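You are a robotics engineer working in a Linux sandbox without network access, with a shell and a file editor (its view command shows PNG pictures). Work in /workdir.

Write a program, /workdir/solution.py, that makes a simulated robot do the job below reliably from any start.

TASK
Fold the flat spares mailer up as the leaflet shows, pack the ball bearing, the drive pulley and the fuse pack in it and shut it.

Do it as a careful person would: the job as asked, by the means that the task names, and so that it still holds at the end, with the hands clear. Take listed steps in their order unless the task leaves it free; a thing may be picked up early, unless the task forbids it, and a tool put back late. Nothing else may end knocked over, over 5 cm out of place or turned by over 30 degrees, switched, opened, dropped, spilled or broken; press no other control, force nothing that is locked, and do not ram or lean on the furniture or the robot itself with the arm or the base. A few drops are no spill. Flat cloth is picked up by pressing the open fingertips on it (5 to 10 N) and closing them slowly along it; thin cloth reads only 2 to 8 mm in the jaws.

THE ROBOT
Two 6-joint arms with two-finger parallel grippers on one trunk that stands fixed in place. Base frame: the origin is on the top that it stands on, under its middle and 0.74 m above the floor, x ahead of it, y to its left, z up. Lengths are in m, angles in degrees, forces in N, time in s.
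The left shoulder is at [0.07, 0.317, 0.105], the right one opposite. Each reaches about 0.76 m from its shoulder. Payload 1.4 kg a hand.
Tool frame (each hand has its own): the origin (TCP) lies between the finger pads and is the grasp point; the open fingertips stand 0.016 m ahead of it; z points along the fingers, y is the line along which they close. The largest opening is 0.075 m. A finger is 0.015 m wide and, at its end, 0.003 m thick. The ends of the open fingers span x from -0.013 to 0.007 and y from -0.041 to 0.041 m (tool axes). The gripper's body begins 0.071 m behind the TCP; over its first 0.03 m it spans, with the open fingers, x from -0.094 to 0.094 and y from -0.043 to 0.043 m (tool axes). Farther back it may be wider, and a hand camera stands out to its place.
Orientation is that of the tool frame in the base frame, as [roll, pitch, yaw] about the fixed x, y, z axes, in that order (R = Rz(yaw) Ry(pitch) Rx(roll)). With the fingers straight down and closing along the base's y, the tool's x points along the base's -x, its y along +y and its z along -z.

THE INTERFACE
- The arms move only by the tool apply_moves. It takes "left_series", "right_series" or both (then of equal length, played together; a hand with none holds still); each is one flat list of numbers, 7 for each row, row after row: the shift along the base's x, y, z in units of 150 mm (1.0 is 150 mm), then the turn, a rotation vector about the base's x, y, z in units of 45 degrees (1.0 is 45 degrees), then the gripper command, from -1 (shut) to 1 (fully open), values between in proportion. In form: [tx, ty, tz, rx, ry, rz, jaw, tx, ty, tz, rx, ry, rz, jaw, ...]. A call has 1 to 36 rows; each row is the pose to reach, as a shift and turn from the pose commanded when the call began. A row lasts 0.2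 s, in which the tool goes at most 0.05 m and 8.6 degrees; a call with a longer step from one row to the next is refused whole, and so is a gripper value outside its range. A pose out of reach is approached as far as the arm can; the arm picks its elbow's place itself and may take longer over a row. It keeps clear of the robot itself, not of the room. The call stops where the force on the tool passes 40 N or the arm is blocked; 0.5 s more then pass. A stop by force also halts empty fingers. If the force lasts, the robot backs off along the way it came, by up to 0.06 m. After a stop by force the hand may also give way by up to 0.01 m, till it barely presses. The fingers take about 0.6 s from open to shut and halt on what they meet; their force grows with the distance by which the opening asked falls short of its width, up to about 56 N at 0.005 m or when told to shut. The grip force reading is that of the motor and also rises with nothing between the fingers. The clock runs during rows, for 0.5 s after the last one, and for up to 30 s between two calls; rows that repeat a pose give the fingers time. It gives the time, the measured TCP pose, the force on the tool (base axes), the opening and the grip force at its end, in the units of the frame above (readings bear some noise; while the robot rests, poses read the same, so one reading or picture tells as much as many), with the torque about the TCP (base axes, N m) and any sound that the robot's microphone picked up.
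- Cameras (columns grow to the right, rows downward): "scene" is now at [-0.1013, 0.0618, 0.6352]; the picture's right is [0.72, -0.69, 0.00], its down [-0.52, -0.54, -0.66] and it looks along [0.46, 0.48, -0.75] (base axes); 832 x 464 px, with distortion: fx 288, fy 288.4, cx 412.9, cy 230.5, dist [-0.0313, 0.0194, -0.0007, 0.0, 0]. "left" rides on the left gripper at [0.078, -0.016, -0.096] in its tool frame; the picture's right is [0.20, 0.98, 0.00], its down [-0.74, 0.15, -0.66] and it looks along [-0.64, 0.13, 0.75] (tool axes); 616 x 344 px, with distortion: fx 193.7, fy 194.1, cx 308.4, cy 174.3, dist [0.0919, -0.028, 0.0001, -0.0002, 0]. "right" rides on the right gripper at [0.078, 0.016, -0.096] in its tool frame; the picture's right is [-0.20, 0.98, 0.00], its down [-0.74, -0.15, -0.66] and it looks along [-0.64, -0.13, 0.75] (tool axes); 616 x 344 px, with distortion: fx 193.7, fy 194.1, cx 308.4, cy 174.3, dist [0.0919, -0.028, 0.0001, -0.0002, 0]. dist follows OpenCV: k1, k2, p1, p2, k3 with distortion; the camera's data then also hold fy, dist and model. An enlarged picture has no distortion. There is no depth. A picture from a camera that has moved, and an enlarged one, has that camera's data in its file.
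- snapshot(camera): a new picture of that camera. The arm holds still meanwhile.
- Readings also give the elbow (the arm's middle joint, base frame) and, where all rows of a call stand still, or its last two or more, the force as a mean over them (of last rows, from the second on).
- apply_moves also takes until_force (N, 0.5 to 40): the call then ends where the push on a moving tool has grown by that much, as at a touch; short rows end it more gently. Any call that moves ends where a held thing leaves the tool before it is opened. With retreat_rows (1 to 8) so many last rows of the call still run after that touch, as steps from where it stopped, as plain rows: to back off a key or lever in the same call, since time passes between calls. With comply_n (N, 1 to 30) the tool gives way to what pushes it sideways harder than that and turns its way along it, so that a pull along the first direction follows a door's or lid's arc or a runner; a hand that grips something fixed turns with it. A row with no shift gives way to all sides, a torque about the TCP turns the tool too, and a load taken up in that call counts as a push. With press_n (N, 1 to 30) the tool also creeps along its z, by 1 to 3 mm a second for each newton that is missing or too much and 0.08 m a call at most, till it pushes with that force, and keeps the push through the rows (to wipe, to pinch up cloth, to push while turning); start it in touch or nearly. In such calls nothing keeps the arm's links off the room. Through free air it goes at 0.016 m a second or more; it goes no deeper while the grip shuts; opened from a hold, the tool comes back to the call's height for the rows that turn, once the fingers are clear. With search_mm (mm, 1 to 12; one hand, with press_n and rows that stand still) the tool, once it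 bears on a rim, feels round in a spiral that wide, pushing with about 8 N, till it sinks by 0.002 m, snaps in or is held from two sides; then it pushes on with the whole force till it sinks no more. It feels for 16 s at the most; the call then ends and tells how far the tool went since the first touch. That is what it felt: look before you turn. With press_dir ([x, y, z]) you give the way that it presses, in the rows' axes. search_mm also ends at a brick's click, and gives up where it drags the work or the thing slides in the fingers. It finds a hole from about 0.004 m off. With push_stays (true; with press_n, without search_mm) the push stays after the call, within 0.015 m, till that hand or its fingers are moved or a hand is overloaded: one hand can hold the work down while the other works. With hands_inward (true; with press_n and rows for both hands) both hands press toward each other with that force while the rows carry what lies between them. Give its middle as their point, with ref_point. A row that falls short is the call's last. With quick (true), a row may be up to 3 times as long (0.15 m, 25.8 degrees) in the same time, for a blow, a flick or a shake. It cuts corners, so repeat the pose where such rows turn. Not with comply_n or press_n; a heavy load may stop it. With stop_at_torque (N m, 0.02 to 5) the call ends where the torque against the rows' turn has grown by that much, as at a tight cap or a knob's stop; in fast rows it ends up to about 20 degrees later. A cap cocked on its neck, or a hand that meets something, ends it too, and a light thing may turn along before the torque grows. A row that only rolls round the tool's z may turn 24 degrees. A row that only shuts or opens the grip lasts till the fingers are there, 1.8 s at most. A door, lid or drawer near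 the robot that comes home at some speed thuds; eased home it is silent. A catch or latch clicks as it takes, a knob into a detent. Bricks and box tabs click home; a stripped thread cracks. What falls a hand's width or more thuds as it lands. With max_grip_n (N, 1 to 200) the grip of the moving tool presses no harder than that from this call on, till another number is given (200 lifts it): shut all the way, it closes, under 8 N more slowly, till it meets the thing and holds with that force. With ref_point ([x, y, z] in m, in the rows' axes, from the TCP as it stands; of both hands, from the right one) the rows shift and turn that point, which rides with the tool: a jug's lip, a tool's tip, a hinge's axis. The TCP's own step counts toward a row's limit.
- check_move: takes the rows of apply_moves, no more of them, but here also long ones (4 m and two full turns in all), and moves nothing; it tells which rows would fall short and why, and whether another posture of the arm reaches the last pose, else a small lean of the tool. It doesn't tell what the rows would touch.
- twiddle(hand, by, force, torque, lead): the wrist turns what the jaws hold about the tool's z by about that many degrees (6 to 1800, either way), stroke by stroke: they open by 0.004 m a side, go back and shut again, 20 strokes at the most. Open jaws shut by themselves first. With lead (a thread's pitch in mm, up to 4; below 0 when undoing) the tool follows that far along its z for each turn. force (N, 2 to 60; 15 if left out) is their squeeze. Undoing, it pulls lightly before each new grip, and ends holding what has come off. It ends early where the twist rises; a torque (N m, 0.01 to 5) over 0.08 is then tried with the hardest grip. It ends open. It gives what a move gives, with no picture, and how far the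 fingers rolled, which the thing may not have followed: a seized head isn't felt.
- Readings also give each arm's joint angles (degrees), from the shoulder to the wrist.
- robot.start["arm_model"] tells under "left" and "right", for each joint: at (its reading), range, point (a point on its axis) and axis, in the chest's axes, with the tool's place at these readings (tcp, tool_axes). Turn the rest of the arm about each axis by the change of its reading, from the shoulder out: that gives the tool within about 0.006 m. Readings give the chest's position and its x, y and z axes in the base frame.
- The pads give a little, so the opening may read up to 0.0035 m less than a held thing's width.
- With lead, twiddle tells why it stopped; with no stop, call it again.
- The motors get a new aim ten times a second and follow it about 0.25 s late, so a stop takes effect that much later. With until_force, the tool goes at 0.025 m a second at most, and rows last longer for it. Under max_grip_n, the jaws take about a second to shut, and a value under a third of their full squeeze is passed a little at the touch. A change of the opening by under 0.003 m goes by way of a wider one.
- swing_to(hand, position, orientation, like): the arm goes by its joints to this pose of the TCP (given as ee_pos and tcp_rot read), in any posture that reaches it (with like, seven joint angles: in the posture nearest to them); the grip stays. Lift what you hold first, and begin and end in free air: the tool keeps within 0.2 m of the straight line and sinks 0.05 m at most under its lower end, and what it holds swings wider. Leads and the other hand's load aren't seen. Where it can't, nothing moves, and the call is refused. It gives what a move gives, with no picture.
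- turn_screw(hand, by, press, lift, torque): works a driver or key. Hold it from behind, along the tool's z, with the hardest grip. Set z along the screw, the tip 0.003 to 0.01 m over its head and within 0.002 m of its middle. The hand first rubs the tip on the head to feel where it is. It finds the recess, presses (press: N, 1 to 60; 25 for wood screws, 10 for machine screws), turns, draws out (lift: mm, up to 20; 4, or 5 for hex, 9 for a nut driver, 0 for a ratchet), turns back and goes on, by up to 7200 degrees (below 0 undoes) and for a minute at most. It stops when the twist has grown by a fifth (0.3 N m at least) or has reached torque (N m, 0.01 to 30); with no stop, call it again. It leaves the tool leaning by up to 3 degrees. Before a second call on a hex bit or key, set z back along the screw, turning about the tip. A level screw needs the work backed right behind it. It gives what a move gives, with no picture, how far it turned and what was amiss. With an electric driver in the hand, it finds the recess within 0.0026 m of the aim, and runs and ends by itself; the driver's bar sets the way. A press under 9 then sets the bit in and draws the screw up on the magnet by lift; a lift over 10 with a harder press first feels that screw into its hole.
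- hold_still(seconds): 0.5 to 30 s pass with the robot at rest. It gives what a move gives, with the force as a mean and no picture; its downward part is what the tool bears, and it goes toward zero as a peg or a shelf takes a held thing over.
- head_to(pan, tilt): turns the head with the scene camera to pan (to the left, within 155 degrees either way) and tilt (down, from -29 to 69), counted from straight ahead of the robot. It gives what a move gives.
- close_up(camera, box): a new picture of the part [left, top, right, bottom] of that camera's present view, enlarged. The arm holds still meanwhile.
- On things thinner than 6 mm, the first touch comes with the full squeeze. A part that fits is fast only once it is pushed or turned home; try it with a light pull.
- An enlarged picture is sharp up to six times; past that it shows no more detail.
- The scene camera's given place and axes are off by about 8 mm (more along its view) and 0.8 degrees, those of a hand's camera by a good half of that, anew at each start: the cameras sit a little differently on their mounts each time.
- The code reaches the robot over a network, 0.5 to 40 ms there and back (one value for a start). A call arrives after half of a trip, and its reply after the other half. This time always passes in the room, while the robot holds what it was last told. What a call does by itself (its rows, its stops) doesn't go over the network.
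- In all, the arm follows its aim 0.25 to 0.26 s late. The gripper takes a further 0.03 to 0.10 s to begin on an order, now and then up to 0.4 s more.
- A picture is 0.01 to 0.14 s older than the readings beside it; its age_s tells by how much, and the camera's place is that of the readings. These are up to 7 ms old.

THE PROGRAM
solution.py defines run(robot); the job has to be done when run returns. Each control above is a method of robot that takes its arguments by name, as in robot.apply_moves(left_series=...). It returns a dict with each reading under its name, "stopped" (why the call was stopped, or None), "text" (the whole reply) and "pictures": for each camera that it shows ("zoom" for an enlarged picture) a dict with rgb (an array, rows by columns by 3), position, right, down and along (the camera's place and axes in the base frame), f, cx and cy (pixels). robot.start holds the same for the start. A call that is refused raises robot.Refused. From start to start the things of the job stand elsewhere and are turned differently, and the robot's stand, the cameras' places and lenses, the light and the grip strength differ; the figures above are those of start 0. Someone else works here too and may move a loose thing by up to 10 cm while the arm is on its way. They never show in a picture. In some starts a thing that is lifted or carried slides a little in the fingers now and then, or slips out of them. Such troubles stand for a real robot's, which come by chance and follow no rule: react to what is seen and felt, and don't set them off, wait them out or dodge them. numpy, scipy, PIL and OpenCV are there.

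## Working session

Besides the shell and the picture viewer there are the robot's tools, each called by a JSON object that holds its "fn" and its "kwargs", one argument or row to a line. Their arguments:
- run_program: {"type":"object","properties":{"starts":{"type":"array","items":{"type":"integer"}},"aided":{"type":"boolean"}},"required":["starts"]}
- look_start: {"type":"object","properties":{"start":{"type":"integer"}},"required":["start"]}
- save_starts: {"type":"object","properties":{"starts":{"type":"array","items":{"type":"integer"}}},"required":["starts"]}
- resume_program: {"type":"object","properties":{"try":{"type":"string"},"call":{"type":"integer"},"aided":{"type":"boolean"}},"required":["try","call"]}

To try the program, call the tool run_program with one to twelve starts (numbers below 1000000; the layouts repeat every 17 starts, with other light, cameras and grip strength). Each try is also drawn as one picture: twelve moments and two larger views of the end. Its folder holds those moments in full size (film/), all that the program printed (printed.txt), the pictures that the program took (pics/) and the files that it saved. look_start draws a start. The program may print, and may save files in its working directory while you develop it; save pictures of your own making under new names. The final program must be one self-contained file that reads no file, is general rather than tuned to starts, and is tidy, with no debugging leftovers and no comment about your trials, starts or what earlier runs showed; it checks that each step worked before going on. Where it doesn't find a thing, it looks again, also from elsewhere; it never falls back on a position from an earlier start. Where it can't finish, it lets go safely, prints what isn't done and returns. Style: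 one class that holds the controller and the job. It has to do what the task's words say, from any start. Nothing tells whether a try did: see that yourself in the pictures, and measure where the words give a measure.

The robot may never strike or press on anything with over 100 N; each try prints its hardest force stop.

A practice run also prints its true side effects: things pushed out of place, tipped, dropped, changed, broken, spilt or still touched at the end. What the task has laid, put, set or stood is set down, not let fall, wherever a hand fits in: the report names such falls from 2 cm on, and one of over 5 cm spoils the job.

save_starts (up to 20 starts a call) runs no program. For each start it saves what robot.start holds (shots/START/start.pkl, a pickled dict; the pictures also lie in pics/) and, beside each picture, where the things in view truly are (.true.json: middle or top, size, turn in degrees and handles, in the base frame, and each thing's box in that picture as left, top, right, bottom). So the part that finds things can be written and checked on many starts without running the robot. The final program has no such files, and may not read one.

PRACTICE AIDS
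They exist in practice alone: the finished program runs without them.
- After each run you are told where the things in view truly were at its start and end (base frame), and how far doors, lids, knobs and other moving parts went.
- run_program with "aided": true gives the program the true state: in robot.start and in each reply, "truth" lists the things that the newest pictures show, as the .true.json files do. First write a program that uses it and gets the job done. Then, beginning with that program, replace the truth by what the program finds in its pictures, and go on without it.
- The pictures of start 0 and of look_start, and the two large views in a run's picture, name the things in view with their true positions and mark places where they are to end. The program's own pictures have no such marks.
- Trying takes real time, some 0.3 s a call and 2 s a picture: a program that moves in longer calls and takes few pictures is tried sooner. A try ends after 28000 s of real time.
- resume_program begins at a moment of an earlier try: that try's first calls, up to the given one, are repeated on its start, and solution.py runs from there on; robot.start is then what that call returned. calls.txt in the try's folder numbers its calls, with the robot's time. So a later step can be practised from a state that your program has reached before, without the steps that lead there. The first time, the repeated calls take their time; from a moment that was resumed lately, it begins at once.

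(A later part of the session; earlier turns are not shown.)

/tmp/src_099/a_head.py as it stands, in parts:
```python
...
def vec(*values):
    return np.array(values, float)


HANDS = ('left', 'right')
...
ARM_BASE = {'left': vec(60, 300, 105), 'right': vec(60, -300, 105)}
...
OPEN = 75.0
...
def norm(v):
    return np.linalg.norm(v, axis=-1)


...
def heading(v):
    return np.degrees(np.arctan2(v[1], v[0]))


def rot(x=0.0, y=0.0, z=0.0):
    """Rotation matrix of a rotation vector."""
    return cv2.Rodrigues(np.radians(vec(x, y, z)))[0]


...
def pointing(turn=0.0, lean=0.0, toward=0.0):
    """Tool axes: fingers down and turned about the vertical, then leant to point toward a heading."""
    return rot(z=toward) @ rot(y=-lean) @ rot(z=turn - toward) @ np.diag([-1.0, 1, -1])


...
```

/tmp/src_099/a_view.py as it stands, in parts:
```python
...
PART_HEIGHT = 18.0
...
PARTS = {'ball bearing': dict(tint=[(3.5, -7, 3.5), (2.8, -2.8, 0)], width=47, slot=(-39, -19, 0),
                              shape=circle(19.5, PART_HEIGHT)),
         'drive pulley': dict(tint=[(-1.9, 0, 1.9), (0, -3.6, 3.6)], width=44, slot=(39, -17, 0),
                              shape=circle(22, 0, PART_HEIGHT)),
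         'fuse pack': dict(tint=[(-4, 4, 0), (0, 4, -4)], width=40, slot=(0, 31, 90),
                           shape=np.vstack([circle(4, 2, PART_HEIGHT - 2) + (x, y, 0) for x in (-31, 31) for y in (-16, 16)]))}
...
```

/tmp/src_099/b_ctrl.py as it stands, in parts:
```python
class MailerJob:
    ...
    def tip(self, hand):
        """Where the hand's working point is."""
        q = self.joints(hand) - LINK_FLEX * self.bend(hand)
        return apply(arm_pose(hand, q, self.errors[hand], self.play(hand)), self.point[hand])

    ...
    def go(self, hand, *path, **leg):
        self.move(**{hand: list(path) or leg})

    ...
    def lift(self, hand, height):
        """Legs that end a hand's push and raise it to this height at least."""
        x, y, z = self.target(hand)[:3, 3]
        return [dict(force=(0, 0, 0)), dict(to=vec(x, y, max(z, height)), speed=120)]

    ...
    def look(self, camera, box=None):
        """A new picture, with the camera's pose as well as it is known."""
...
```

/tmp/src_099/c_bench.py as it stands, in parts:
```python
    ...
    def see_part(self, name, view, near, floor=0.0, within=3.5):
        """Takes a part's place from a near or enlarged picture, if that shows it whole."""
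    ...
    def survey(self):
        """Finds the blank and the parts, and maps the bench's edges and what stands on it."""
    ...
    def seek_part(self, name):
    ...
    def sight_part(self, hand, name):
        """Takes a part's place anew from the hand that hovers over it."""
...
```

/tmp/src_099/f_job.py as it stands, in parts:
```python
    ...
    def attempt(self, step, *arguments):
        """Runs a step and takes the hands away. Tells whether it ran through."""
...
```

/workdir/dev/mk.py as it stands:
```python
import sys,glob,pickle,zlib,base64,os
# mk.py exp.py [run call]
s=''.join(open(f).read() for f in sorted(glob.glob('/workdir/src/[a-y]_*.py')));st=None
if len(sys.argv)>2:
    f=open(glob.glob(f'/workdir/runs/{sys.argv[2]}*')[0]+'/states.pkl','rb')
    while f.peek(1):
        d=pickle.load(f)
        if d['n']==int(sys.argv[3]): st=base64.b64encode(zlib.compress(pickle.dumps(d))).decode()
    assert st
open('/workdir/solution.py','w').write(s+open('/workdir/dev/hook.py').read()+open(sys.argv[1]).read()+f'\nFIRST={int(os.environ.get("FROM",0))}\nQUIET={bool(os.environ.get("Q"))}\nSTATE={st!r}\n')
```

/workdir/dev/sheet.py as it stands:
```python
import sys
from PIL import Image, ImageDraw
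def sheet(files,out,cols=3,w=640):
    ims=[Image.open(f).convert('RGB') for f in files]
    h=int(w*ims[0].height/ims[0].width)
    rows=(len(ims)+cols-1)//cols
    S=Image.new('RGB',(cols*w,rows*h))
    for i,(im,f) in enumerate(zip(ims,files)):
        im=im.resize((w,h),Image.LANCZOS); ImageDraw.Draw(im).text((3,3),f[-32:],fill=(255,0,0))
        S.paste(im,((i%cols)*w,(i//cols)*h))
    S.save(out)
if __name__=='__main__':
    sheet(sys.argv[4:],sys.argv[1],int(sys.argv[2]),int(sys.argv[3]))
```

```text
truly, at the start (base frame, m): flat spares mailer middle [0.339, 0.046, 0.002], turned 49.0 degrees; ball bearing middle [0.626, 0.148, 0.009], turned -39.0 degrees; flat spares mailer inside top [0.337, 0.047, 0.003], turned 49.0 degrees; drive pulley middle [0.221, -0.181, 0.009], turned -166.0 degrees; fuse pack middle [0.43, 0.354, 0.009], turned -70.0 degrees; flat spares mailer right back ear middle [0.343, 0.194, 0.002], turned to 0.0 degrees (shut 90.0, open 0.0); flat spares mailer right lid wing middle [0.267, 0.246, 0.002], turned to 0.0 degrees (shut 90.0, open 0.0); flat spares mailer right side middle [0.414, 0.134, 0.002], turned to 0.0 degrees (shut 90.0, open 0.0); flat spares mailer left front ear middle [0.336, -0.103, 0.002], turned to -0.0 degrees (shut 90.0, open 0.0); flat spares mailer back wall middle [0.268, 0.107, 0.002], turned to -0.0 degrees (shut 90.0, open 0.0); flat spares mailer lid middle [0.201, 0.164, 0.002], turned to -0.0 degrees (shut 90.0, open 0.0); flat spares mailer right front ear middle [0.486, 0.072, 0.002], turned to -0.0 degrees (shut 90.0, open 0.0); flat spares mailer inner wall middle [0.451, -0.05, 0.002], turned to -0.0 degrees (shut 90.0, open 0.0); flat spares mailer wall top middle [0.43, -0.032, 0.002],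 turned to -0.0 degrees (shut 90.0, open 0.0); flat spares mailer lid flap middle [0.137, 0.218, 0.002], turned to 0.0 degrees (shut 90.0, open 0.0); flat spares mailer front wall middle [0.409, -0.015, 0.002], turned to -0.0 degrees (shut 90.0, open 0.0)
truly, at the end (base frame, m): flat spares mailer middle [0.285, 0.016, 0.002], turned -95.0 degrees; ball bearing middle [0.27, 0.057, 0.012], turned 56.0 degrees; flat spares mailer inside top [0.287, 0.016, 0.003], turned -95.0 degrees; drive pulley middle [0.269, -0.022, 0.012], turned 169.0 degrees; fuse pack middle [0.317, 0.013, 0.012], turned 86.0 degrees; flat spares mailer left side middle [0.293, 0.107, 0.026], turned to 89.7 degrees (shut 90.0, open 0.0); flat spares mailer left lid wing middle [0.297, 0.103, 0.029], turned to 88.1 degrees (shut 90.0, open 0.0); flat spares mailer right side middle [0.278, -0.075, 0.026], turned to 90.1 degrees (shut 90.0, open 0.0); flat spares mailer right lid wing middle [0.283, -0.072, 0.029], turned to 89.6 degrees (shut 90.0, open 0.0); flat spares mailer left back ear middle [0.356, 0.075, 0.026], turned to 89.4 degrees (shut 90.0, open 0.0); flat spares mailer right front ear middle [0.215, -0.041, 0.026], turned to 89.6 degrees (shut 90.0, open 0.0); flat spares mailer right back ear middle [0.346, -0.054, 0.025], turned to 89.4 degrees (shut 90.0, open 0.0); flat spares mailer wall top middle [0.219, 0.021, 0.05], turned to 91.0 degrees (shut 90.0, open 0.0); flat spares mailer lid middle [0.292, 0.015, 0.047], turned to 94.9 degrees (shut 90.0, open 0.0); flat spares mailer inner wall middle [0.223, 0.021, 0.026], turned to 88.2 degrees (shut 90.0, open 0.0); flat spares mailer lid flap middle [0.228, 0.02, 0.024], turned to 84.7 degrees (shut 90.0, open 0.0)
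truly, parts that move: flat spares mailer right back ear turns from 90 (shut) to 0 (open) degrees: 0 at the start, -72.4 to 156.4 on the way, 89.4 at the end; flat spares mailer right lid wing turns from 90 (shut) to 0 (open) degrees: 0 at the start, 0 to 151.2 on the way, 89.6 at the end; flat spares mailer right side turns from 90 (shut) to 0 (open) degrees: 0 at the start, 0 to 158.9 on the way, 90.1 at the end; flat spares mailer left front ear turns from 90 (shut) to 0 (open) degrees: -0 at the start, -33.3 to 158 on the way, 89.6 at the end; flat spares mailer back wall turns from 90 (shut) to 0 (open) degrees: -0 at the start, -0.9 to 87.5 on the way, 87.5 at the end; flat spares mailer lid turns from 90 (shut) to 0 (open) degrees: -0 at the start, -1.5 to 95 on the way, 94.9 at the end; flat spares mailer right front ear turns from 90 (shut) to 0 (open) degrees: -0 at the start, -72.4 to 158.1 on the way, 89.6 at the end; flat spares mailer inner wall turns from 90 (shut) to 0 (open) degrees: -0 at the start, -0 to 139 on the way, 88.2 at the end
The mailer is folded, packed and shut.

start 1066: the program ran to its end; ended at 1200 s after 557 calls; force stops 1, the hardest at 40 N; side effects: none; picture: runs/100_start1066/film.png
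truly, at the start (base frame, m): flat spares mailer middle [0.16, 0.082, 0.002], turned -65.0 degrees; ball bearing middle [0.043, -0.106, 0.009], turned -71.0 degrees; flat spares mailer inside top [0.162, 0.083, 0.003], turned -65.0 degrees; drive pulley middle [0.002, 0.481, 0.009], turned -38.0 degrees; fuse pack middle [0.145, -0.188, 0.009], turned -38.0 degrees; flat spares mailer lid flap middle [0.399, 0.196, 0.002], turned to 0.0 degrees (shut 90.0, open 0.0); leaflet middle [0.454, -0.246, 0.133], turned -88.0 degrees; flat spares mailer left lid wing middle [0.281, 0.256, 0.002], turned to 0.0 degrees (shut 90.0, open 0.0); flat spares mailer lid middle [0.324, 0.16, 0.002], turned to -0.0 degrees (shut 90.0, open 0.0); flat spares mailer left back ear middle [0.194, 0.226, 0.002], turned to 0.0 degrees (shut 90.0, open 0.0); flat spares mailer right lid wing middle [0.371, 0.066, 0.002], turned to 0.0 degrees (shut 90.0, open 0.0); flat spares mailer back wall middle [0.244, 0.122, 0.002], turned to -0.0 degrees (shut 90.0, open 0.0); parts carton middle [0.487, 0.53, 0.032], turned -90.0 degrees; parts bin middle [0.475, 0.53, 0.038], turned -92.0 degrees; flat spares mailer right side middle [0.21, -0.022, 0.002], turned to 0.0 degrees (shut 90.0, open 0.0); flat spares mailer right back ear middle [0.293, 0.018, 0.002], turned to 0.0 degrees (shut 90.0, open 0.0)
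truly, at the end (base frame, m): flat spares mailer middle [0.218, 0.032, 0.002], turned -81.0 degrees; ball bearing middle [0.192, 0.067, 0.012], turned 166.0 degrees; flat spares mailer inside top [0.22, 0.033, 0.003], turned -81.0 degrees; drive pulley middle [0.209, -0.01, 0.012], turned -109.0 degrees; fuse pack middle [0.25, 0.037, 0.012], turned 99.0 degrees; flat spares mailer left side middle [0.203, 0.123, 0.026], turned to 89.7 degrees (shut 90.0, open 0.0); flat spares mailer left lid wing middle [0.209, 0.119, 0.028], turned to 89.6 degrees (shut 90.0, open 0.0); flat spares mailer left back ear middle [0.273, 0.107, 0.026], turned to 89.4 degrees (shut 90.0, open 0.0); leaflet middle [0.464, -0.243, 0.133], turned -90.0 degrees; flat spares mailer right side middle [0.233, -0.058, 0.026], turned to 89.7 degrees (shut 90.0, open 0.0); flat spares mailer lid middle [0.225, 0.033, 0.047], turned to 95.1 degrees (shut 90.0, open 0.0); flat spares mailer back wall middle [0.287, 0.044, 0.026], turned to 87.5 degrees (shut 90.0, open 0.0); flat spares mailer right lid wing middle [0.237, -0.053, 0.028], turned to 88.3 degrees (shut 90.0, open 0.0); flat spares mailer wall top middle [0.153, 0.022, 0.049], turned to 92.2 degrees (shut 90.0, open 0.0); flat spares mailer lid flap middle [0.161, 0.023, 0.024], turned to 84.6 degrees (shut 90.0, open 0.0); flat spares mailer inner wall middle [0.157, 0.022, 0.026], turned to 87.0 degrees (shut 90.0, open 0.0)
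truly, parts that move: flat spares mailer lid flap turns from 90 (shut) to 0 (open) degrees: 0 at the start, -1.7 to 125.6 on the way, 84.6 at the end; flat spares mailer left lid wing turns from 90 (shut) to 0 (open) degrees: 0 at the start, 0 to 151.6 on the way, 89.6 at the end; flat spares mailer lid turns from 90 (shut) to 0 (open) degrees: -0 at the start, -1.4 to 95.2 on the way, 95.1 at the end; flat spares mailer left back ear turns from 90 (shut) to 0 (open) degrees: 0 at the start, -56.5 to 156.9 on the way, 89.4 at the end; flat spares mailer right lid wing turns from 90 (shut) to 0 (open) degrees: 0 at the start, 0 to 149 on the way, 88.3 at the end; flat spares mailer back wall turns from 90 (shut) to 0 (open) degrees: -0 at the start, -0.8 to 87.6 on the way, 87.5 at the end; flat spares mailer right side turns from 90 (shut) to 0 (open) degrees: 0 at the start, 0 to 157.9 on the way, 89.7 at the end; flat spares mailer right back ear turns from 90 (shut) to 0 (open) degrees: 0 at the start, -69.2 to 155.7 on the way, 89.6 at the end
A step was cut short: stopped in row 2 (right hand): the held thing left the tool; the commanded pose is now the measured one
A step was cut short: a hand fell short of its path
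The mailer is folded, packed and shut.

start 1074: the program ran to its end; ended at 1118 s after 538 calls; force stops 0; side effects: none; picture: runs/100_start1074/film.png
truly, at the start (base frame, m): flat spares mailer middle [0.251, -0.016, 0.002], turned 106.0 degrees; ball bearing middle [0.285, 0.24, 0.009], turned 78.0 degrees; flat spares mailer inside top [0.25, -0.017, 0.003], turned 106.0 degrees; drive pulley middle [0.282, -0.204, 0.009], turned -61.0 degrees; fuse pack middle [0.197, 0.356, 0.009], turned -122.0 degrees; flat spares mailer right front ear middle [0.31, 0.121, 0.002], turned to -0.0 degrees (shut 90.0, open 0.0); flat spares mailer left front ear middle [0.375, -0.101, 0.002], turned to -0.0 degrees (shut 90.0, open 0.0); flat spares mailer left side middle [0.283, -0.127, 0.002], turned to 0.0 degrees (shut 90.0, open 0.0); flat spares mailer left back ear middle [0.194, -0.153, 0.002], turned to 0.0 degrees (shut 90.0, open 0.0); flat spares mailer right side middle [0.219, 0.095, 0.002], turned to 0.0 degrees (shut 90.0, open 0.0); flat spares mailer inner wall middle [0.393, 0.025, 0.002], turned to -0.0 degrees (shut 90.0, open 0.0); flat spares mailer wall top middle [0.367, 0.017, 0.002], turned to -0.0 degrees (shut 90.0, open 0.0); flat spares mailer front wall middle [0.341, 0.01, 0.002], turned to -0.0 degrees (shut 90.0, open 0.0); flat spares mailer left lid wing middle [0.104, -0.168, 0.002], turned to 0.0 degrees (shut 90.0, open 0.0); flat spares mailer back wall middle [0.162, -0.042, 0.002], turned to -0.0 degrees (shut 90.0, open 0.0); flat spares mailer right back ear middle [0.13, 0.069, 0.002], turned to 0.0 degrees (shut 90.0, open 0.0)
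truly, at the end (base frame, m): flat spares mailer middle [0.284, 0.006, 0.002], turned -91.0 degrees; ball bearing middle [0.272, 0.044, 0.012], turned 97.0 degrees; flat spares mailer inside top [0.286, 0.006, 0.003], turned -91.0 degrees; drive pulley middle [0.272, -0.032, 0.012], turned -22.0 degrees; fuse pack middle [0.114, 0.301, 0.009], turned -125.0 degrees; flat spares mailer right side middle [0.282, -0.085, 0.026], turned to 89.6 degrees (shut 90.0, open 0.0); flat spares mailer left side middle [0.286, 0.097, 0.026], turned to 91.4 degrees (shut 90.0, open 0.0); flat spares mailer right front ear middle [0.217, -0.055, 0.026], turned to 89.6 degrees (shut 90.0, open 0.0); flat spares mailer right back ear middle [0.348, -0.06, 0.026], turned to 91.4 degrees (shut 90.0, open 0.0); flat spares mailer left back ear middle [0.35, 0.069, 0.025], turned to 91.7 degrees (shut 90.0, open 0.0); flat spares mailer right lid wing middle [0.441, -0.084, 0.076], turned to 90.9 degrees (shut 90.0, open 0.0); flat spares mailer left lid wing middle [0.444, 0.09, 0.076], turned to 89.9 degrees (shut 90.0, open 0.0); flat spares mailer wall top middle [0.218, 0.008, 0.049], turned to 92.4 degrees (shut 90.0, open 0.0); flat spares mailer inner wall middle [0.222, 0.008, 0.026], turned to 86.7 degrees (shut 90.0, open 0.0); flat spares mailer front wall middle [0.215, 0.008, 0.026], turned to 89.4 degrees (shut 90.0, open 0.0); flat spares mailer back wall middle [0.374, 0.005, 0.014], turned to 31.9 degrees (shut 90.0, open 0.0)
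truly, parts that move: flat spares mailer right front ear turns from 90 (shut) to 0 (open) degrees: -0 at the start, -57.3 to 158.3 on the way, 89.6 at the end; flat spares mailer left front ear turns from 90 (shut) to 0 (open) degrees: -0 at the start, -69 to 158.9 on the way, 89.6 at the end; flat spares mailer left side turns from 90 (shut) to 0 (open) degrees: 0 at the start, 0 to 157.9 on the way, 91.4 at the end; flat spares mailer left back ear turns from 90 (shut) to 0 (open) degrees: 0 at the start, -69 to 155.5 on the way, 91.7 at the end; flat spares mailer right side turns from 90 (shut) to 0 (open) degrees: 0 at the start, 0 to 154.4 on the way, 89.6 at the end; flat spares mailer inner wall turns from 90 (shut) to 0 (open) degrees: -0 at the start, -0 to 136.7 on the way, 86.7 at the end; flat spares mailer wall top turns from 90 (shut) to 0 (open) degrees: -0 at the start, -0.1 to 94.3 on the way, 92.4 at the end; flat spares mailer front wall turns from 90 (shut) to 0 (open) degrees: -0 at the start, -0.4 to 90.7 on the way, 89.4 at the end
A step was cut short: the fuse pack is no longer there
Stopped: the fuse pack is not to be seen. Not done: packing the parts, shutting the lid.

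start 1081: the program ran to its end; ended at 1208 s after 573 calls; force stops 0; side effects: none; picture: runs/100_start1081/film.png
truly, at the start (base frame, m): flat spares mailer middle [0.318, 0.157, 0.002], turned 172.0 degrees; ball bearing middle [0.511, 0.312, 0.009], turned -86.0 degrees; flat spares mailer inside top [0.317, 0.155, 0.003], turned 172.0 degrees; drive pulley middle [0.076, -0.081, 0.009], turned -47.0 degrees; fuse pack middle [0.422, 0.434, 0.009], turned -170.0 degrees; flat spares mailer inner wall middle [0.339, 0.303, 0.002], turned to 0.0 degrees (shut 90.0, open 0.0); flat spares mailer wall top middle [0.335, 0.277, 0.002], turned to -0.0 degrees (shut 90.0, open 0.0); flat spares mailer left front ear middle [0.446, 0.234, 0.002], turned to -0.0 degrees (shut 90.0, open 0.0); flat spares mailer front wall middle [0.331, 0.249, 0.002], turned to -0.0 degrees (shut 90.0, open 0.0); flat spares mailer left side middle [0.432, 0.14, 0.002], turned to 0.0 degrees (shut 90.0, open 0.0); flat spares mailer right front ear middle [0.217, 0.268, 0.002], turned to -0.0 degrees (shut 90.0, open 0.0); flat spares mailer lid flap middle [0.279, -0.105, 0.002], turned to 0.0 degrees (shut 90.0, open 0.0); flat spares mailer right side middle [0.203, 0.174, 0.002], turned to 0.0 degrees (shut 90.0, open 0.0); flat spares mailer left back ear middle [0.418, 0.049, 0.002], turned to 0.0 degrees (shut 90.0, open 0.0); flat spares mailer back wall middle [0.304, 0.065, 0.002], turned to -0.0 degrees (shut 90.0, open 0.0); flat spares mailer left lid wing middle [0.395, -0.04, 0.002], turned to 0.0 degrees (shut 90.0, open 0.0)
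truly, at the end (base frame, m): flat spares mailer middle [0.281, 0.01, 0.002], turned -91.0 degrees; ball bearing middle [0.264, 0.043, 0.012], turned -87.0 degrees; flat spares mailer inside top [0.283, 0.01, 0.003], turned -91.0 degrees; drive pulley middle [0.265, -0.034, 0.012], turned -70.0 degrees; fuse pack middle [0.314, 0.006, 0.012], turned 88.0 degrees; flat spares mailer left side middle [0.283, 0.102, 0.026], turned to 89.9 degrees (shut 90.0, open 0.0); flat spares mailer left lid wing middle [0.288, 0.098, 0.028], turned to 87.8 degrees (shut 90.0, open 0.0); flat spares mailer right side middle [0.279, -0.081, 0.026], turned to 90.2 degrees (shut 90.0, open 0.0); flat spares mailer right lid wing middle [0.284, -0.077, 0.028], turned to 89.5 degrees (shut 90.0, open 0.0); flat spares mailer left back ear middle [0.348, 0.073, 0.026], turned to 89.4 degrees (shut 90.0, open 0.0); flat spares mailer right front ear middle [0.214, -0.051, 0.025], turned to 89.6 degrees (shut 90.0, open 0.0); flat spares mailer right back ear middle [0.346, -0.056, 0.025], turned to 89.4 degrees (shut 90.0, open 0.0); flat spares mailer wall top middle [0.215, 0.011, 0.05], turned to 90.9 degrees (shut 90.0, open 0.0); flat spares mailer lid middle [0.288, 0.01, 0.046], turned to 95.4 degrees (shut 90.0, open 0.0); flat spares mailer inner wall middle [0.219, 0.011, 0.026], turned to 88.3 degrees (shut 90.0, open 0.0); flat spares mailer lid flap middle [0.224, 0.011, 0.023], turned to 84.3 degrees (shut 90.0, open 0.0)
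truly, parts that move: flat spares mailer inner wall turns from 90 (shut) to 0 (open) degrees: 0 at the start, 0 to 137.4 on the way, 88.3 at the end; flat spares mailer wall top turns from 90 (shut) to 0 (open) degrees: -0 at the start, -0.3 to 93.1 on the way, 90.9 at the end; flat spares mailer left front ear turns from 90 (shut) to 0 (open) degrees: -0 at the start, -70.8 to 157.9 on the way, 89.6 at the end; flat spares mailer front wall turns from 90 (shut) to 0 (open) degrees: -0 at the start, -0 to 90.7 on the way, 89.4 at the end; flat spares mailer left side turns from 90 (shut) to 0 (open) degrees: 0 at the start, 0 to 158.4 on the way, 89.9 at the end; flat spares mailer right front ear turns from 90 (shut) to 0 (open) degrees: -0 at the start, -26.4 to 158.2 on the way, 89.6 at the end; flat spares mailer lid flap turns from 90 (shut) to 0 (open) degrees: 0 at the start, -2.6 to 125 on the way, 84.3 at the end; flat spares mailer right side turns from 90 (shut) to 0 (open) degrees: 0 at the start, 0 to 145.6 on the way, 90.2 at the end
The mailer is folded, packed and shut.

start 1082: the program ran to its end; ended at 1186 s after 622 calls; force stops 0; side effects: none; picture: runs/100_start1082/film.png
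truly, at the start (base frame, m): flat spares mailer middle [0.339, 0.046, 0.002], turned 49.0 degrees; ball bearing middle [0.626, 0.148, 0.009], turned -39.0 degrees; flat spares mailer inside top [0.337, 0.047, 0.003], turned 49.0 degrees; drive pulley middle [0.221, -0.181, 0.009], turned -166.0 degrees; fuse pack middle [0.43, 0.354, 0.009], turned -70.0 degrees; flat spares mailer right back ear middle [0.343, 0.194, 0.002], turned to 0.0 degrees (shut 90.0, open 0.0); flat spares mailer right lid wing middle [0.267, 0.246, 0.002], turned to 0.0 degrees (shut 90.0, open 0.0); flat spares mailer right side middle [0.414, 0.134, 0.002], turned to 0.0 degrees (shut 90.0, open 0.0); flat spares mailer left front ear middle [0.336, -0.103, 0.002], turned to -0.0 degrees (shut 90.0, open 0.0); flat spares mailer back wall middle [0.268, 0.107, 0.002], turned to -0.0 degrees (shut 90.0, open 0.0); flat spares mailer lid middle [0.201, 0.164, 0.002], turned to -0.0 degrees (shut 90.0, open 0.0); flat spares mailer right front ear middle [0.486, 0.072, 0.002], turned to -0.0 degrees (shut 90.0, open 0.0); flat spares mailer inner wall middle [0.451, -0.05, 0.002], turned to -0.0 degrees (shut 90.0, open 0.0); flat spares mailer wall top middle [0.43, -0.032, 0.002], turned to -0.0 degrees (shut 90.0, open 0.0); flat spares mailer lid flap middle [0.137, 0.218, 0.002], turned to 0.0 degrees (shut 90.0, open 0.0); flat spares mailer front wall middle [0.409, -0.015, 0.002], turned to -0.0 degrees (shut 90.0, open 0.0)
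truly, at the end (base frame, m): flat spares mailer middle [0.295, 0.023, 0.002], turned -91.0 degrees; ball bearing middle [0.277, 0.063, 0.012], turned -96.0 degrees; flat spares mailer inside top [0.297, 0.023, 0.003], turned -91.0 degrees; drive pulley middle [0.281, -0.014, 0.012], turned 154.0 degrees; fuse pack middle [0.326, 0.025, 0.012], turned 90.0 degrees; flat spares mailer left side middle [0.297, 0.114, 0.026], turned to 89.8 degrees (shut 90.0, open 0.0); flat spares mailer left lid wing middle [0.302, 0.11, 0.028], turned to 89.2 degrees (shut 90.0, open 0.0); flat spares mailer left front ear middle [0.23, 0.086, 0.026], turned to 89.6 degrees (shut 90.0, open 0.0); flat spares mailer right side middle [0.294, -0.069, 0.026], turned to 89.8 degrees (shut 90.0, open 0.0); flat spares mailer right lid wing middle [0.299, -0.064, 0.028], turned to 89.9 degrees (shut 90.0, open 0.0); flat spares mailer left back ear middle [0.362, 0.086, 0.026], turned to 89.4 degrees (shut 90.0, open 0.0); flat spares mailer right front ear middle [0.228, -0.039, 0.026], turned to 89.6 degrees (shut 90.0, open 0.0); flat spares mailer wall top middle [0.229, 0.024, 0.05], turned to 90.3 degrees (shut 90.0, open 0.0); flat spares mailer right back ear middle [0.36, -0.043, 0.026], turned to 89.4 degrees (shut 90.0, open 0.0); flat spares mailer lid middle [0.302, 0.023, 0.046], turned to 95.3 degrees (shut 90.0, open 0.0); flat spares mailer inner wall middle [0.233, 0.024, 0.026], turned to 88.9 degrees (shut 90.0, open 0.0)
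truly, parts that move: flat spares mailer right back ear turns from 90 (shut) to 0 (open) degrees: 0 at the start, -71.8 to 156.8 on the way, 89.4 at the end; flat spares mailer right lid wing turns from 90 (shut) to 0 (open) degrees: 0 at the start, 0 to 151.8 on the way, 89.9 at the end; flat spares mailer right side turns from 90 (shut) to 0 (open) degrees: 0 at the start, 0 to 158.7 on the way, 89.8 at the end; flat spares mailer left front ear turns from 90 (shut) to 0 (open) degrees: -0 at the start, -27.9 to 158.1 on the way, 89.6 at the end; flat spares mailer back wall turns from 90 (shut) to 0 (open) degrees: -0 at the start, -0.9 to 87.5 on the way, 87.5 at the end; flat spares mailer lid turns from 90 (shut) to 0 (open) degrees: -0 at the start, -1.4 to 95.4 on the way, 95.3 at the end; flat spares mailer right front ear turns from 90 (shut) to 0 (open) degrees: -0 at the start, -71.8 to 157.4 on the way, 89.6 at the end; flat spares mailer inner wall turns from 90 (shut) to 0 (open) degrees: -0 at the start, -0 to 138.7 on the way, 88.9 at the end
A step was cut short: stopped in row 4 (left hand): the held thing left the tool; the commanded pose is now the measured one
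The mailer is folded, packed and shut.

start 1083: the program ran to its end; ended at 1273 s after 649 calls; force stops 0; side effects: none; picture: runs/100_start1083/film.png
truly, at the start (base frame, m): flat spares mailer middle [0.16, 0.082, 0.002], turned -65.0 degrees; ball bearing middle [0.043, -0.106, 0.009], turned -71.0 degrees; flat spares mailer inside top [0.162, 0.083, 0.003], turned -65.0 degrees; drive pulley middle [0.002, 0.481, 0.009], turned -38.0 degrees; fuse pack middle [0.145, -0.188, 0.009], turned -38.0 degrees; flat spares mailer lid flap middle [0.399, 0.196, 0.002], turned to 0.0 degrees (shut 90.0, open 0.0); leaflet middle [0.454, -0.246, 0.133], turned -88.0 degrees; flat spares mailer left lid wing middle [0.281, 0.256, 0.002], turned to 0.0 degrees (shut 90.0, open 0.0); flat spares mailer lid middle [0.324, 0.16, 0.002], turned to -0.0 degrees (shut 90.0, open 0.0); flat spares mailer left back ear middle [0.194, 0.226, 0.002], turned to 0.0 degrees (shut 90.0, open 0.0); flat spares mailer right lid wing middle [0.371, 0.066, 0.002], turned to 0.0 degrees (shut 90.0, open 0.0); flat spares mailer back wall middle [0.244, 0.122, 0.002], turned to -0.0 degrees (shut 90.0, open 0.0); parts carton middle [0.487, 0.53, 0.032], turned -90.0 degrees; parts bin middle [0.475, 0.53, 0.038], turned -92.0 degrees; flat spares mailer right side middle [0.21, -0.022, 0.002], turned to 0.0 degrees (shut 90.0, open 0.0); flat spares mailer right back ear middle [0.293, 0.018, 0.002], turned to 0.0 degrees (shut 90.0, open 0.0)
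truly, at the end (base frame, m): flat spares mailer middle [0.217, 0.035, 0.002], turned -82.0 degrees; ball bearing middle [0.191, 0.071, 0.012], turned -62.0 degrees; flat spares mailer inside top [0.219, 0.035, 0.003], turned -82.0 degrees; drive pulley middle [0.205, -0.006, 0.012], turned -149.0 degrees; fuse pack middle [0.247, 0.042, 0.012], turned 98.0 degrees; flat spares mailer left side middle [0.203, 0.125, 0.026], turned to 89.7 degrees (shut 90.0, open 0.0); flat spares mailer left lid wing middle [0.209, 0.122, 0.029], turned to 89.2 degrees (shut 90.0, open 0.0); flat spares mailer left back ear middle [0.273, 0.108, 0.026], turned to 89.4 degrees (shut 90.0, open 0.0); leaflet middle [0.471, -0.242, 0.133], turned -92.0 degrees; flat spares mailer back wall middle [0.286, 0.045, 0.026], turned to 87.5 degrees (shut 90.0, open 0.0); flat spares mailer lid middle [0.224, 0.036, 0.047], turned to 95.0 degrees (shut 90.0, open 0.0); flat spares mailer right side middle [0.23, -0.056, 0.026], turned to 89.7 degrees (shut 90.0, open 0.0); flat spares mailer right lid wing middle [0.235, -0.051, 0.029], turned to 88.1 degrees (shut 90.0, open 0.0); flat spares mailer wall top middle [0.152, 0.025, 0.05], turned to 91.1 degrees (shut 90.0, open 0.0); flat spares mailer lid flap middle [0.16, 0.026, 0.024], turned to 84.6 degrees (shut 90.0, open 0.0); flat spares mailer inner wall middle [0.155, 0.025, 0.026], turned to 88.1 degrees (shut 90.0, open 0.0)
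truly, parts that move: flat spares mailer lid flap turns from 90 (shut) to 0 (open) degrees: 0 at the start, -2.5 to 126.1 on the way, 84.6 at the end; flat spares mailer left lid wing turns from 90 (shut) to 0 (open) degrees: 0 at the start, 0 to 150.9 on the way, 89.2 at the end; flat spares mailer lid turns from 90 (shut) to 0 (open) degrees: -0 at the start, -1.3 to 95.1 on the way, 95 at the end; flat spares mailer left back ear turns from 90 (shut) to 0 (open) degrees: 0 at the start, -67.5 to 156.4 on the way, 89.4 at the end; flat spares mailer right lid wing turns from 90 (shut) to 0 (open) degrees: 0 at the start, 0 to 148.5 on the way, 88.1 at the end; flat spares mailer back wall turns from 90 (shut) to 0 (open) degrees: -0 at the start, -0.9 to 87.5 on the way, 87.5 at the end; flat spares mailer right side turns from 90 (shut) to 0 (open) degrees: 0 at the start, 0 to 158.5 on the way, 89.7 at the end; flat spares mailer right back ear turns from 90 (shut) to 0 (open) degrees: 0 at the start, -71 to 157.1 on the way, 89.6 at the end
A step was cut short: a hand fell short of its path
A step was cut short: a hand fell short of its path
The mailer is folded, packed and shut.

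start 1100: the program ran to its end; ended at 1269 s after 612 calls; force stops 0; side effects: none; picture: runs/100_start1100/film.png
truly, at the start (base frame, m): flat spares mailer middle [0.16, 0.082, 0.002], turned -65.0 degrees; ball bearing middle [0.043, -0.106, 0.009], turned -71.0 degrees; flat spares mailer inside top [0.162, 0.083, 0.003], turned -65.0 degrees; drive pulley middle [0.002, 0.481, 0.009], turned -38.0 degrees; fuse pack middle [0.145, -0.188, 0.009], turned -38.0 degrees; flat spares mailer lid flap middle [0.399, 0.196, 0.002], turned to 0.0 degrees (shut 90.0, open 0.0); leaflet middle [0.454, -0.246, 0.133], turned -88.0 degrees; flat spares mailer left lid wing middle [0.281, 0.256, 0.002], turned to 0.0 degrees (shut 90.0, open 0.0); flat spares mailer lid middle [0.324, 0.16, 0.002], turned to -0.0 degrees (shut 90.0, open 0.0); flat spares mailer left back ear middle [0.194, 0.226, 0.002], turned to 0.0 degrees (shut 90.0, open 0.0); flat spares mailer right lid wing middle [0.371, 0.066, 0.002], turned to 0.0 degrees (shut 90.0, open 0.0); flat spares mailer back wall middle [0.244, 0.122, 0.002], turned to -0.0 degrees (shut 90.0, open 0.0); parts carton middle [0.487, 0.53, 0.032], turned -90.0 degrees; parts bin middle [0.475, 0.53, 0.038], turned -92.0 degrees; flat spares mailer right side middle [0.21, -0.022, 0.002], turned to 0.0 degrees (shut 90.0, open 0.0); flat spares mailer right back ear middle [0.293, 0.018, 0.002], turned to 0.0 degrees (shut 90.0, open 0.0)
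truly, at the end (base frame, m): flat spares mailer middle [0.218, 0.032, 0.002], turned -80.0 degrees; ball bearing middle [0.193, 0.069, 0.012], turned 158.0 degrees; flat spares mailer inside top [0.219, 0.032, 0.003], turned -80.0 degrees; drive pulley middle [0.207, -0.014, 0.012], turned -169.0 degrees; fuse pack middle [0.249, 0.039, 0.012], turned 101.0 degrees; leaflet middle [0.465, -0.241, 0.133], turned -91.0 degrees; flat spares mailer left lid wing middle [0.208, 0.118, 0.03], turned to 90.1 degrees (shut 90.0, open 0.0); flat spares mailer left side middle [0.203, 0.122, 0.026], turned to 89.7 degrees (shut 90.0, open 0.0); flat spares mailer left back ear middle [0.272, 0.106, 0.026], turned to 89.4 degrees (shut 90.0, open 0.0); flat spares mailer back wall middle [0.287, 0.043, 0.026], turned to 87.5 degrees (shut 90.0, open 0.0); flat spares mailer right side middle [0.233, -0.059, 0.026], turned to 89.7 degrees (shut 90.0, open 0.0); flat spares mailer right lid wing middle [0.237, -0.054, 0.03], turned to 87.8 degrees (shut 90.0, open 0.0); flat spares mailer lid middle [0.225, 0.033, 0.048], turned to 94.1 degrees (shut 90.0, open 0.0); flat spares mailer wall top middle [0.153, 0.021, 0.049], turned to 91.4 degrees (shut 90.0, open 0.0); flat spares mailer right back ear middle [0.293, -0.021, 0.026], turned to 89.5 degrees (shut 90.0, open 0.0); flat spares mailer lid flap middle [0.161, 0.022, 0.026], turned to 85.6 degrees (shut 90.0, open 0.0)
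truly, parts that move: flat spares mailer lid flap turns from 90 (shut) to 0 (open) degrees: 0 at the start, -1.8 to 126.1 on the way, 85.6 at the end; flat spares mailer left lid wing turns from 90 (shut) to 0 (open) degrees: 0 at the start, 0 to 152.3 on the way, 90.1 at the end; flat spares mailer lid turns from 90 (shut) to 0 (open) degrees: -0 at the start, -1.4 to 94.2 on the way, 94.1 at the end; flat spares mailer left back ear turns from 90 (shut) to 0 (open) degrees: 0 at the start, -49.7 to 156.5 on the way, 89.4 at the end; flat spares mailer right lid wing turns from 90 (shut) to 0 (open) degrees: 0 at the start, 0 to 151.3 on the way, 87.8 at the end; flat spares mailer back wall turns from 90 (shut) to 0 (open) degrees: -0 at the start, -1 to 87.6 on the way, 87.5 at the end; flat spares mailer right side turns from 90 (shut) to 0 (open) degrees: 0 at the start, 0 to 157.9 on the way, 89.7 at the end; flat spares mailer right back ear turns from 90 (shut) to 0 (open) degrees: 0 at the start, -68.9 to 155.8 on the way, 89.5 at the end
A step was cut short: the ball bearing has moved
The mailer is folded, packed and shut.
```

```bash
cd /workdir; tail -62 runs/100_start1074/calls.txt | grep -v check_move | tr '\n' ';'; ls runs/100_start1074/pics/*.png | tail -32 | xargs -n1 basename | tr '\n' ' '
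```

```text
477 1029.8 s apply_moves;478 1032.5 s apply_moves;479 1033.9 s apply_moves;480 1034.8 s apply_moves;483 1038.7 s apply_moves;484 1040.6 s apply_moves;485 1040.6 s snapshot;486 1043.2 s apply_moves;487 1047.0 s apply_moves;488 1049.9 s apply_moves;489 1050.0 s close_up;490 1050.9 s close_up;493 1054.1 s apply_moves;494 1055.0 s apply_moves;495 1055.0 s snapshot;496 1056.8 s apply_moves;497 1057.8 s apply_moves;498 1057.8 s snapshot;499 1059.6 s apply_moves;500 1061.5 s apply_moves;501 1063.1 s apply_moves;502 1066.4 s apply_moves;503 1066.5 s close_up;504 1067.3 s close_up;505 1068.4 s head_to;506 1068.4 s snapshot;507 1068.6 s close_up;508 1070.2 s head_to;509 1070.2 s snapshot;510 1070.4 s close_up;511 1072.7 s head_to;512 1072.7 s snapshot;513 1076.4 s apply_moves;514 1078.6 s head_to;515 1078.7 s snapshot;516 1082.7 s apply_moves;517 1086.3 s apply_moves;518 1088.5 s head_to;519 1088.5 s snapshot;520 1092.5 s apply_moves;521 1093.9 s apply_moves;522 1093.9 s snapshot;523 1096.2 s apply_moves;524 1096.2 s snapshot;525 1099.9 s apply_moves;526 1099.9 s snapshot;527 1102.6 s apply_moves;528 1103.9 s apply_moves;529 1103.9 s snapshot;530 1106.2 s apply_moves;531 1106.2 s snapshot;532 1109.9 s apply_moves;533 1109.9 s snapshot;534 1112.7 s apply_moves;535 1114.4 s head_to;536 1114.4 s snapshot;537 1116.2 s apply_moves;538 1118.0 s apply_moves;464_zoom.png 472_zoom.png 481_zoom.png 491_zoom.png 496_left.png 501_left.png 511_left.png 515_zoom.png 516_zoom.png 521_right.png 525_right.png 534_right.png 538_zoom.png 539_zoom.png 544_left.png 547_left.png 552_zoom.png 553_zoom.png 555_scene.png 556_zoom.png 558_scene.png 559_zoom.png 561_scene.png 564_scene.png 568_scene.png 571_left.png 573_left.png 575_left.png 578_right.png 580_right.png 582_right.png 585_scene.png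 
```

```bash
cd /workdir/runs/100_start1074/pics && python3 /workdir/dev/sheet.py /tmp/s.png 3 620 544_left.png 547_left.png 555_scene.png 556_zoom.png 558_scene.png 559_zoom.png 564_scene.png 571_left.png 573_left.png
```

```text
(no output)
```

View /tmp/s.png

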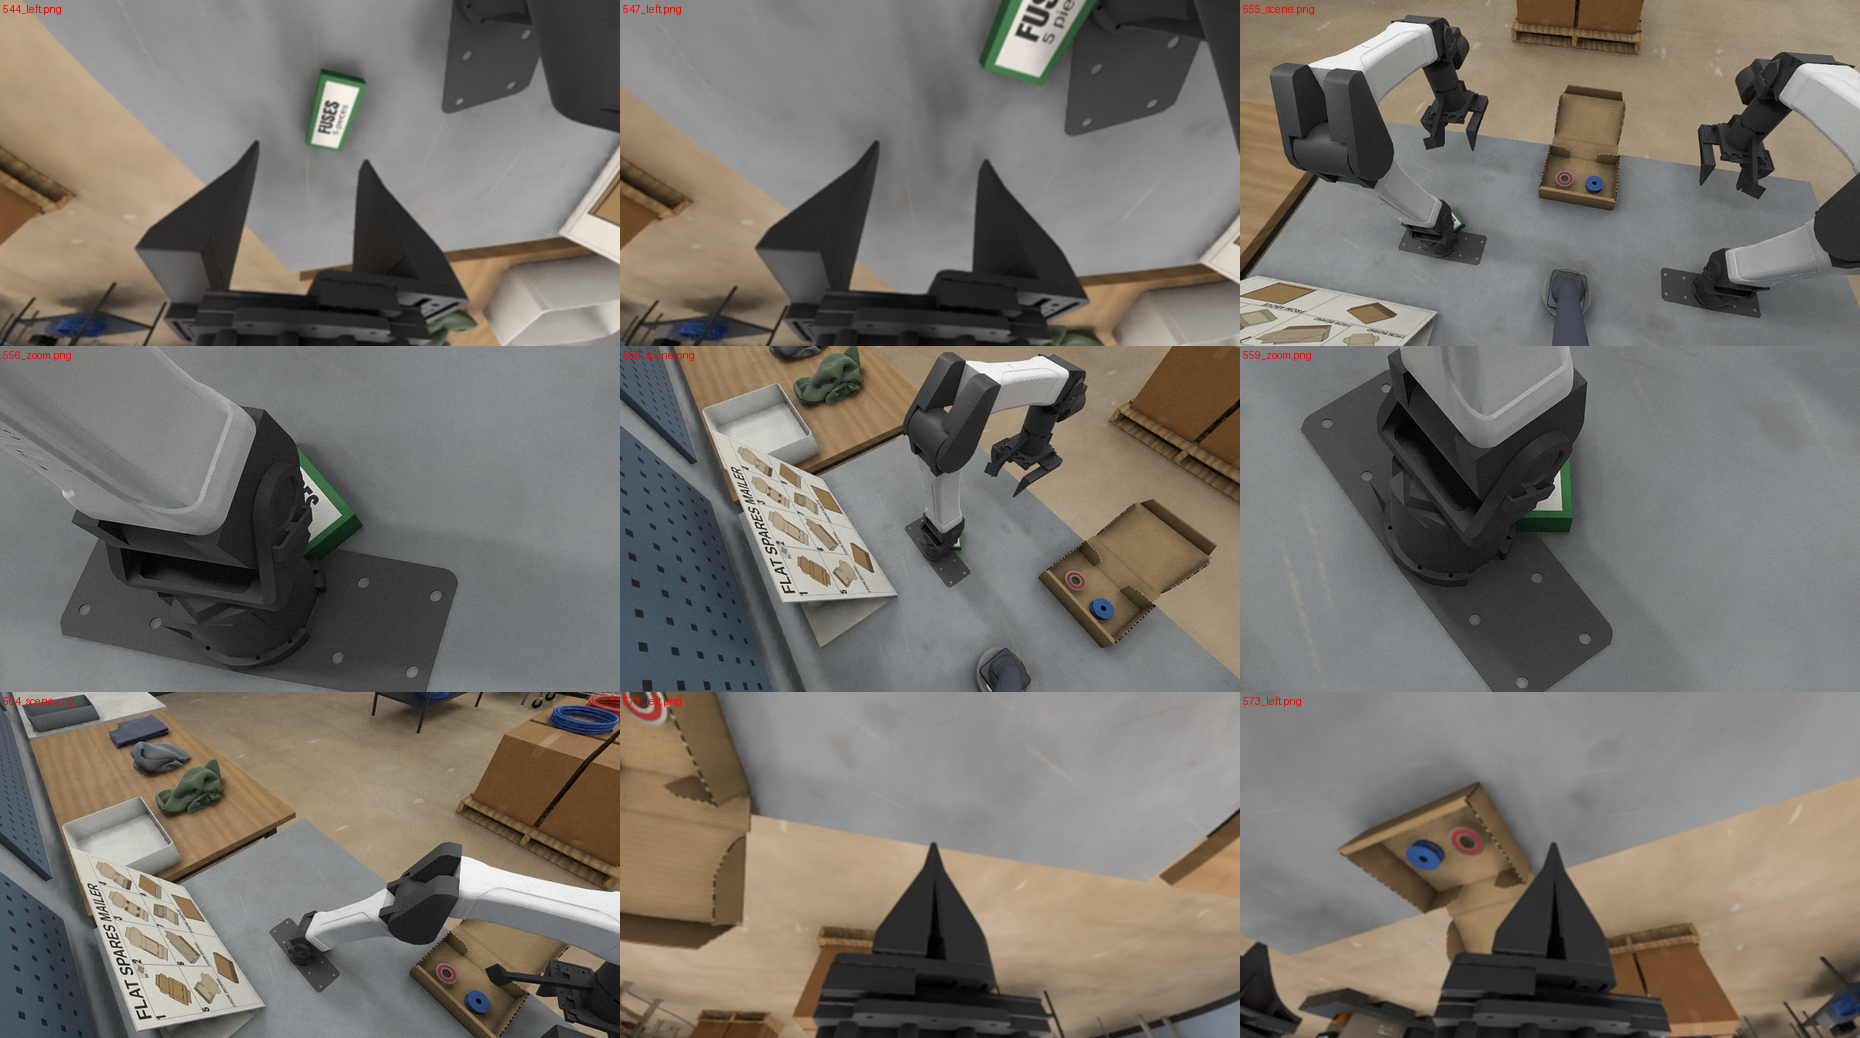

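```bash
cd /workdir && cat > dev/x.py <<'E'
def main(s):
    s.survey()
    for name in PARTS:
        sign=1
        for lean,toward,finger,press,ff in ((0,0,39,5,.5),(0,0,39,10,.4),(0,0,0,5,.5),(20,0,0,5,.5),(40,0,0,5,.5),(40,0,39,8,.5)):
            p=s.parts[name]*(1,1,0);hand=min(HANDS,key=lambda h:norm(p-ARM_BASE[h]));turn=heading(p-ARM_BASE[hand])
            way=rot(z=turn+90*sign)@(1,0,0);sign=-sign;axes=pointing(turn,lean,turn+toward);before=vec(*s.T[name]['centre'])
            def step():
                s.go(hand,to=p+(0,0,80),axes=axes,point=(0,finger,0),jaw=OPEN if finger else 0,swing=True)
                s.sight_part(hand,name);on=s.parts[name]*(1,1,0)+14*way+(0,0,PART_HEIGHT)
                s.go(hand,dict(to=on+(0,0,12),jaw=OPEN if finger else 0),dict(to=on,speed=25),dict(force=(0,0,-press),rows=2))
                z=s.tip(hand)[2]
                s.go(hand,dict(force=ff*press*way+(0,0,-press)),dict(to=on+40*way,speed=30),dict(rows=2))
                print(name,hand,lean,finger,press,'z',round(z,1),'tip',s.tip(hand)-on,'F',s.reading[hand+'_force'],end=' ')
                s.go(hand,to=s.tip(hand),force=(0,0,0))
                s.go(hand,*s.lift(hand,80));s.see_part(name,s.look(hand),p)
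                print('moved',1e3*(vec(*s.T[name]['centre'])-before),s.T[name]['tilt'])
            s.attempt(step)
            if name not in s.parts: s.seek_part(name)
E
Q=1 python3 dev/mk.py dev/x.py
```

```text
(no output)
```

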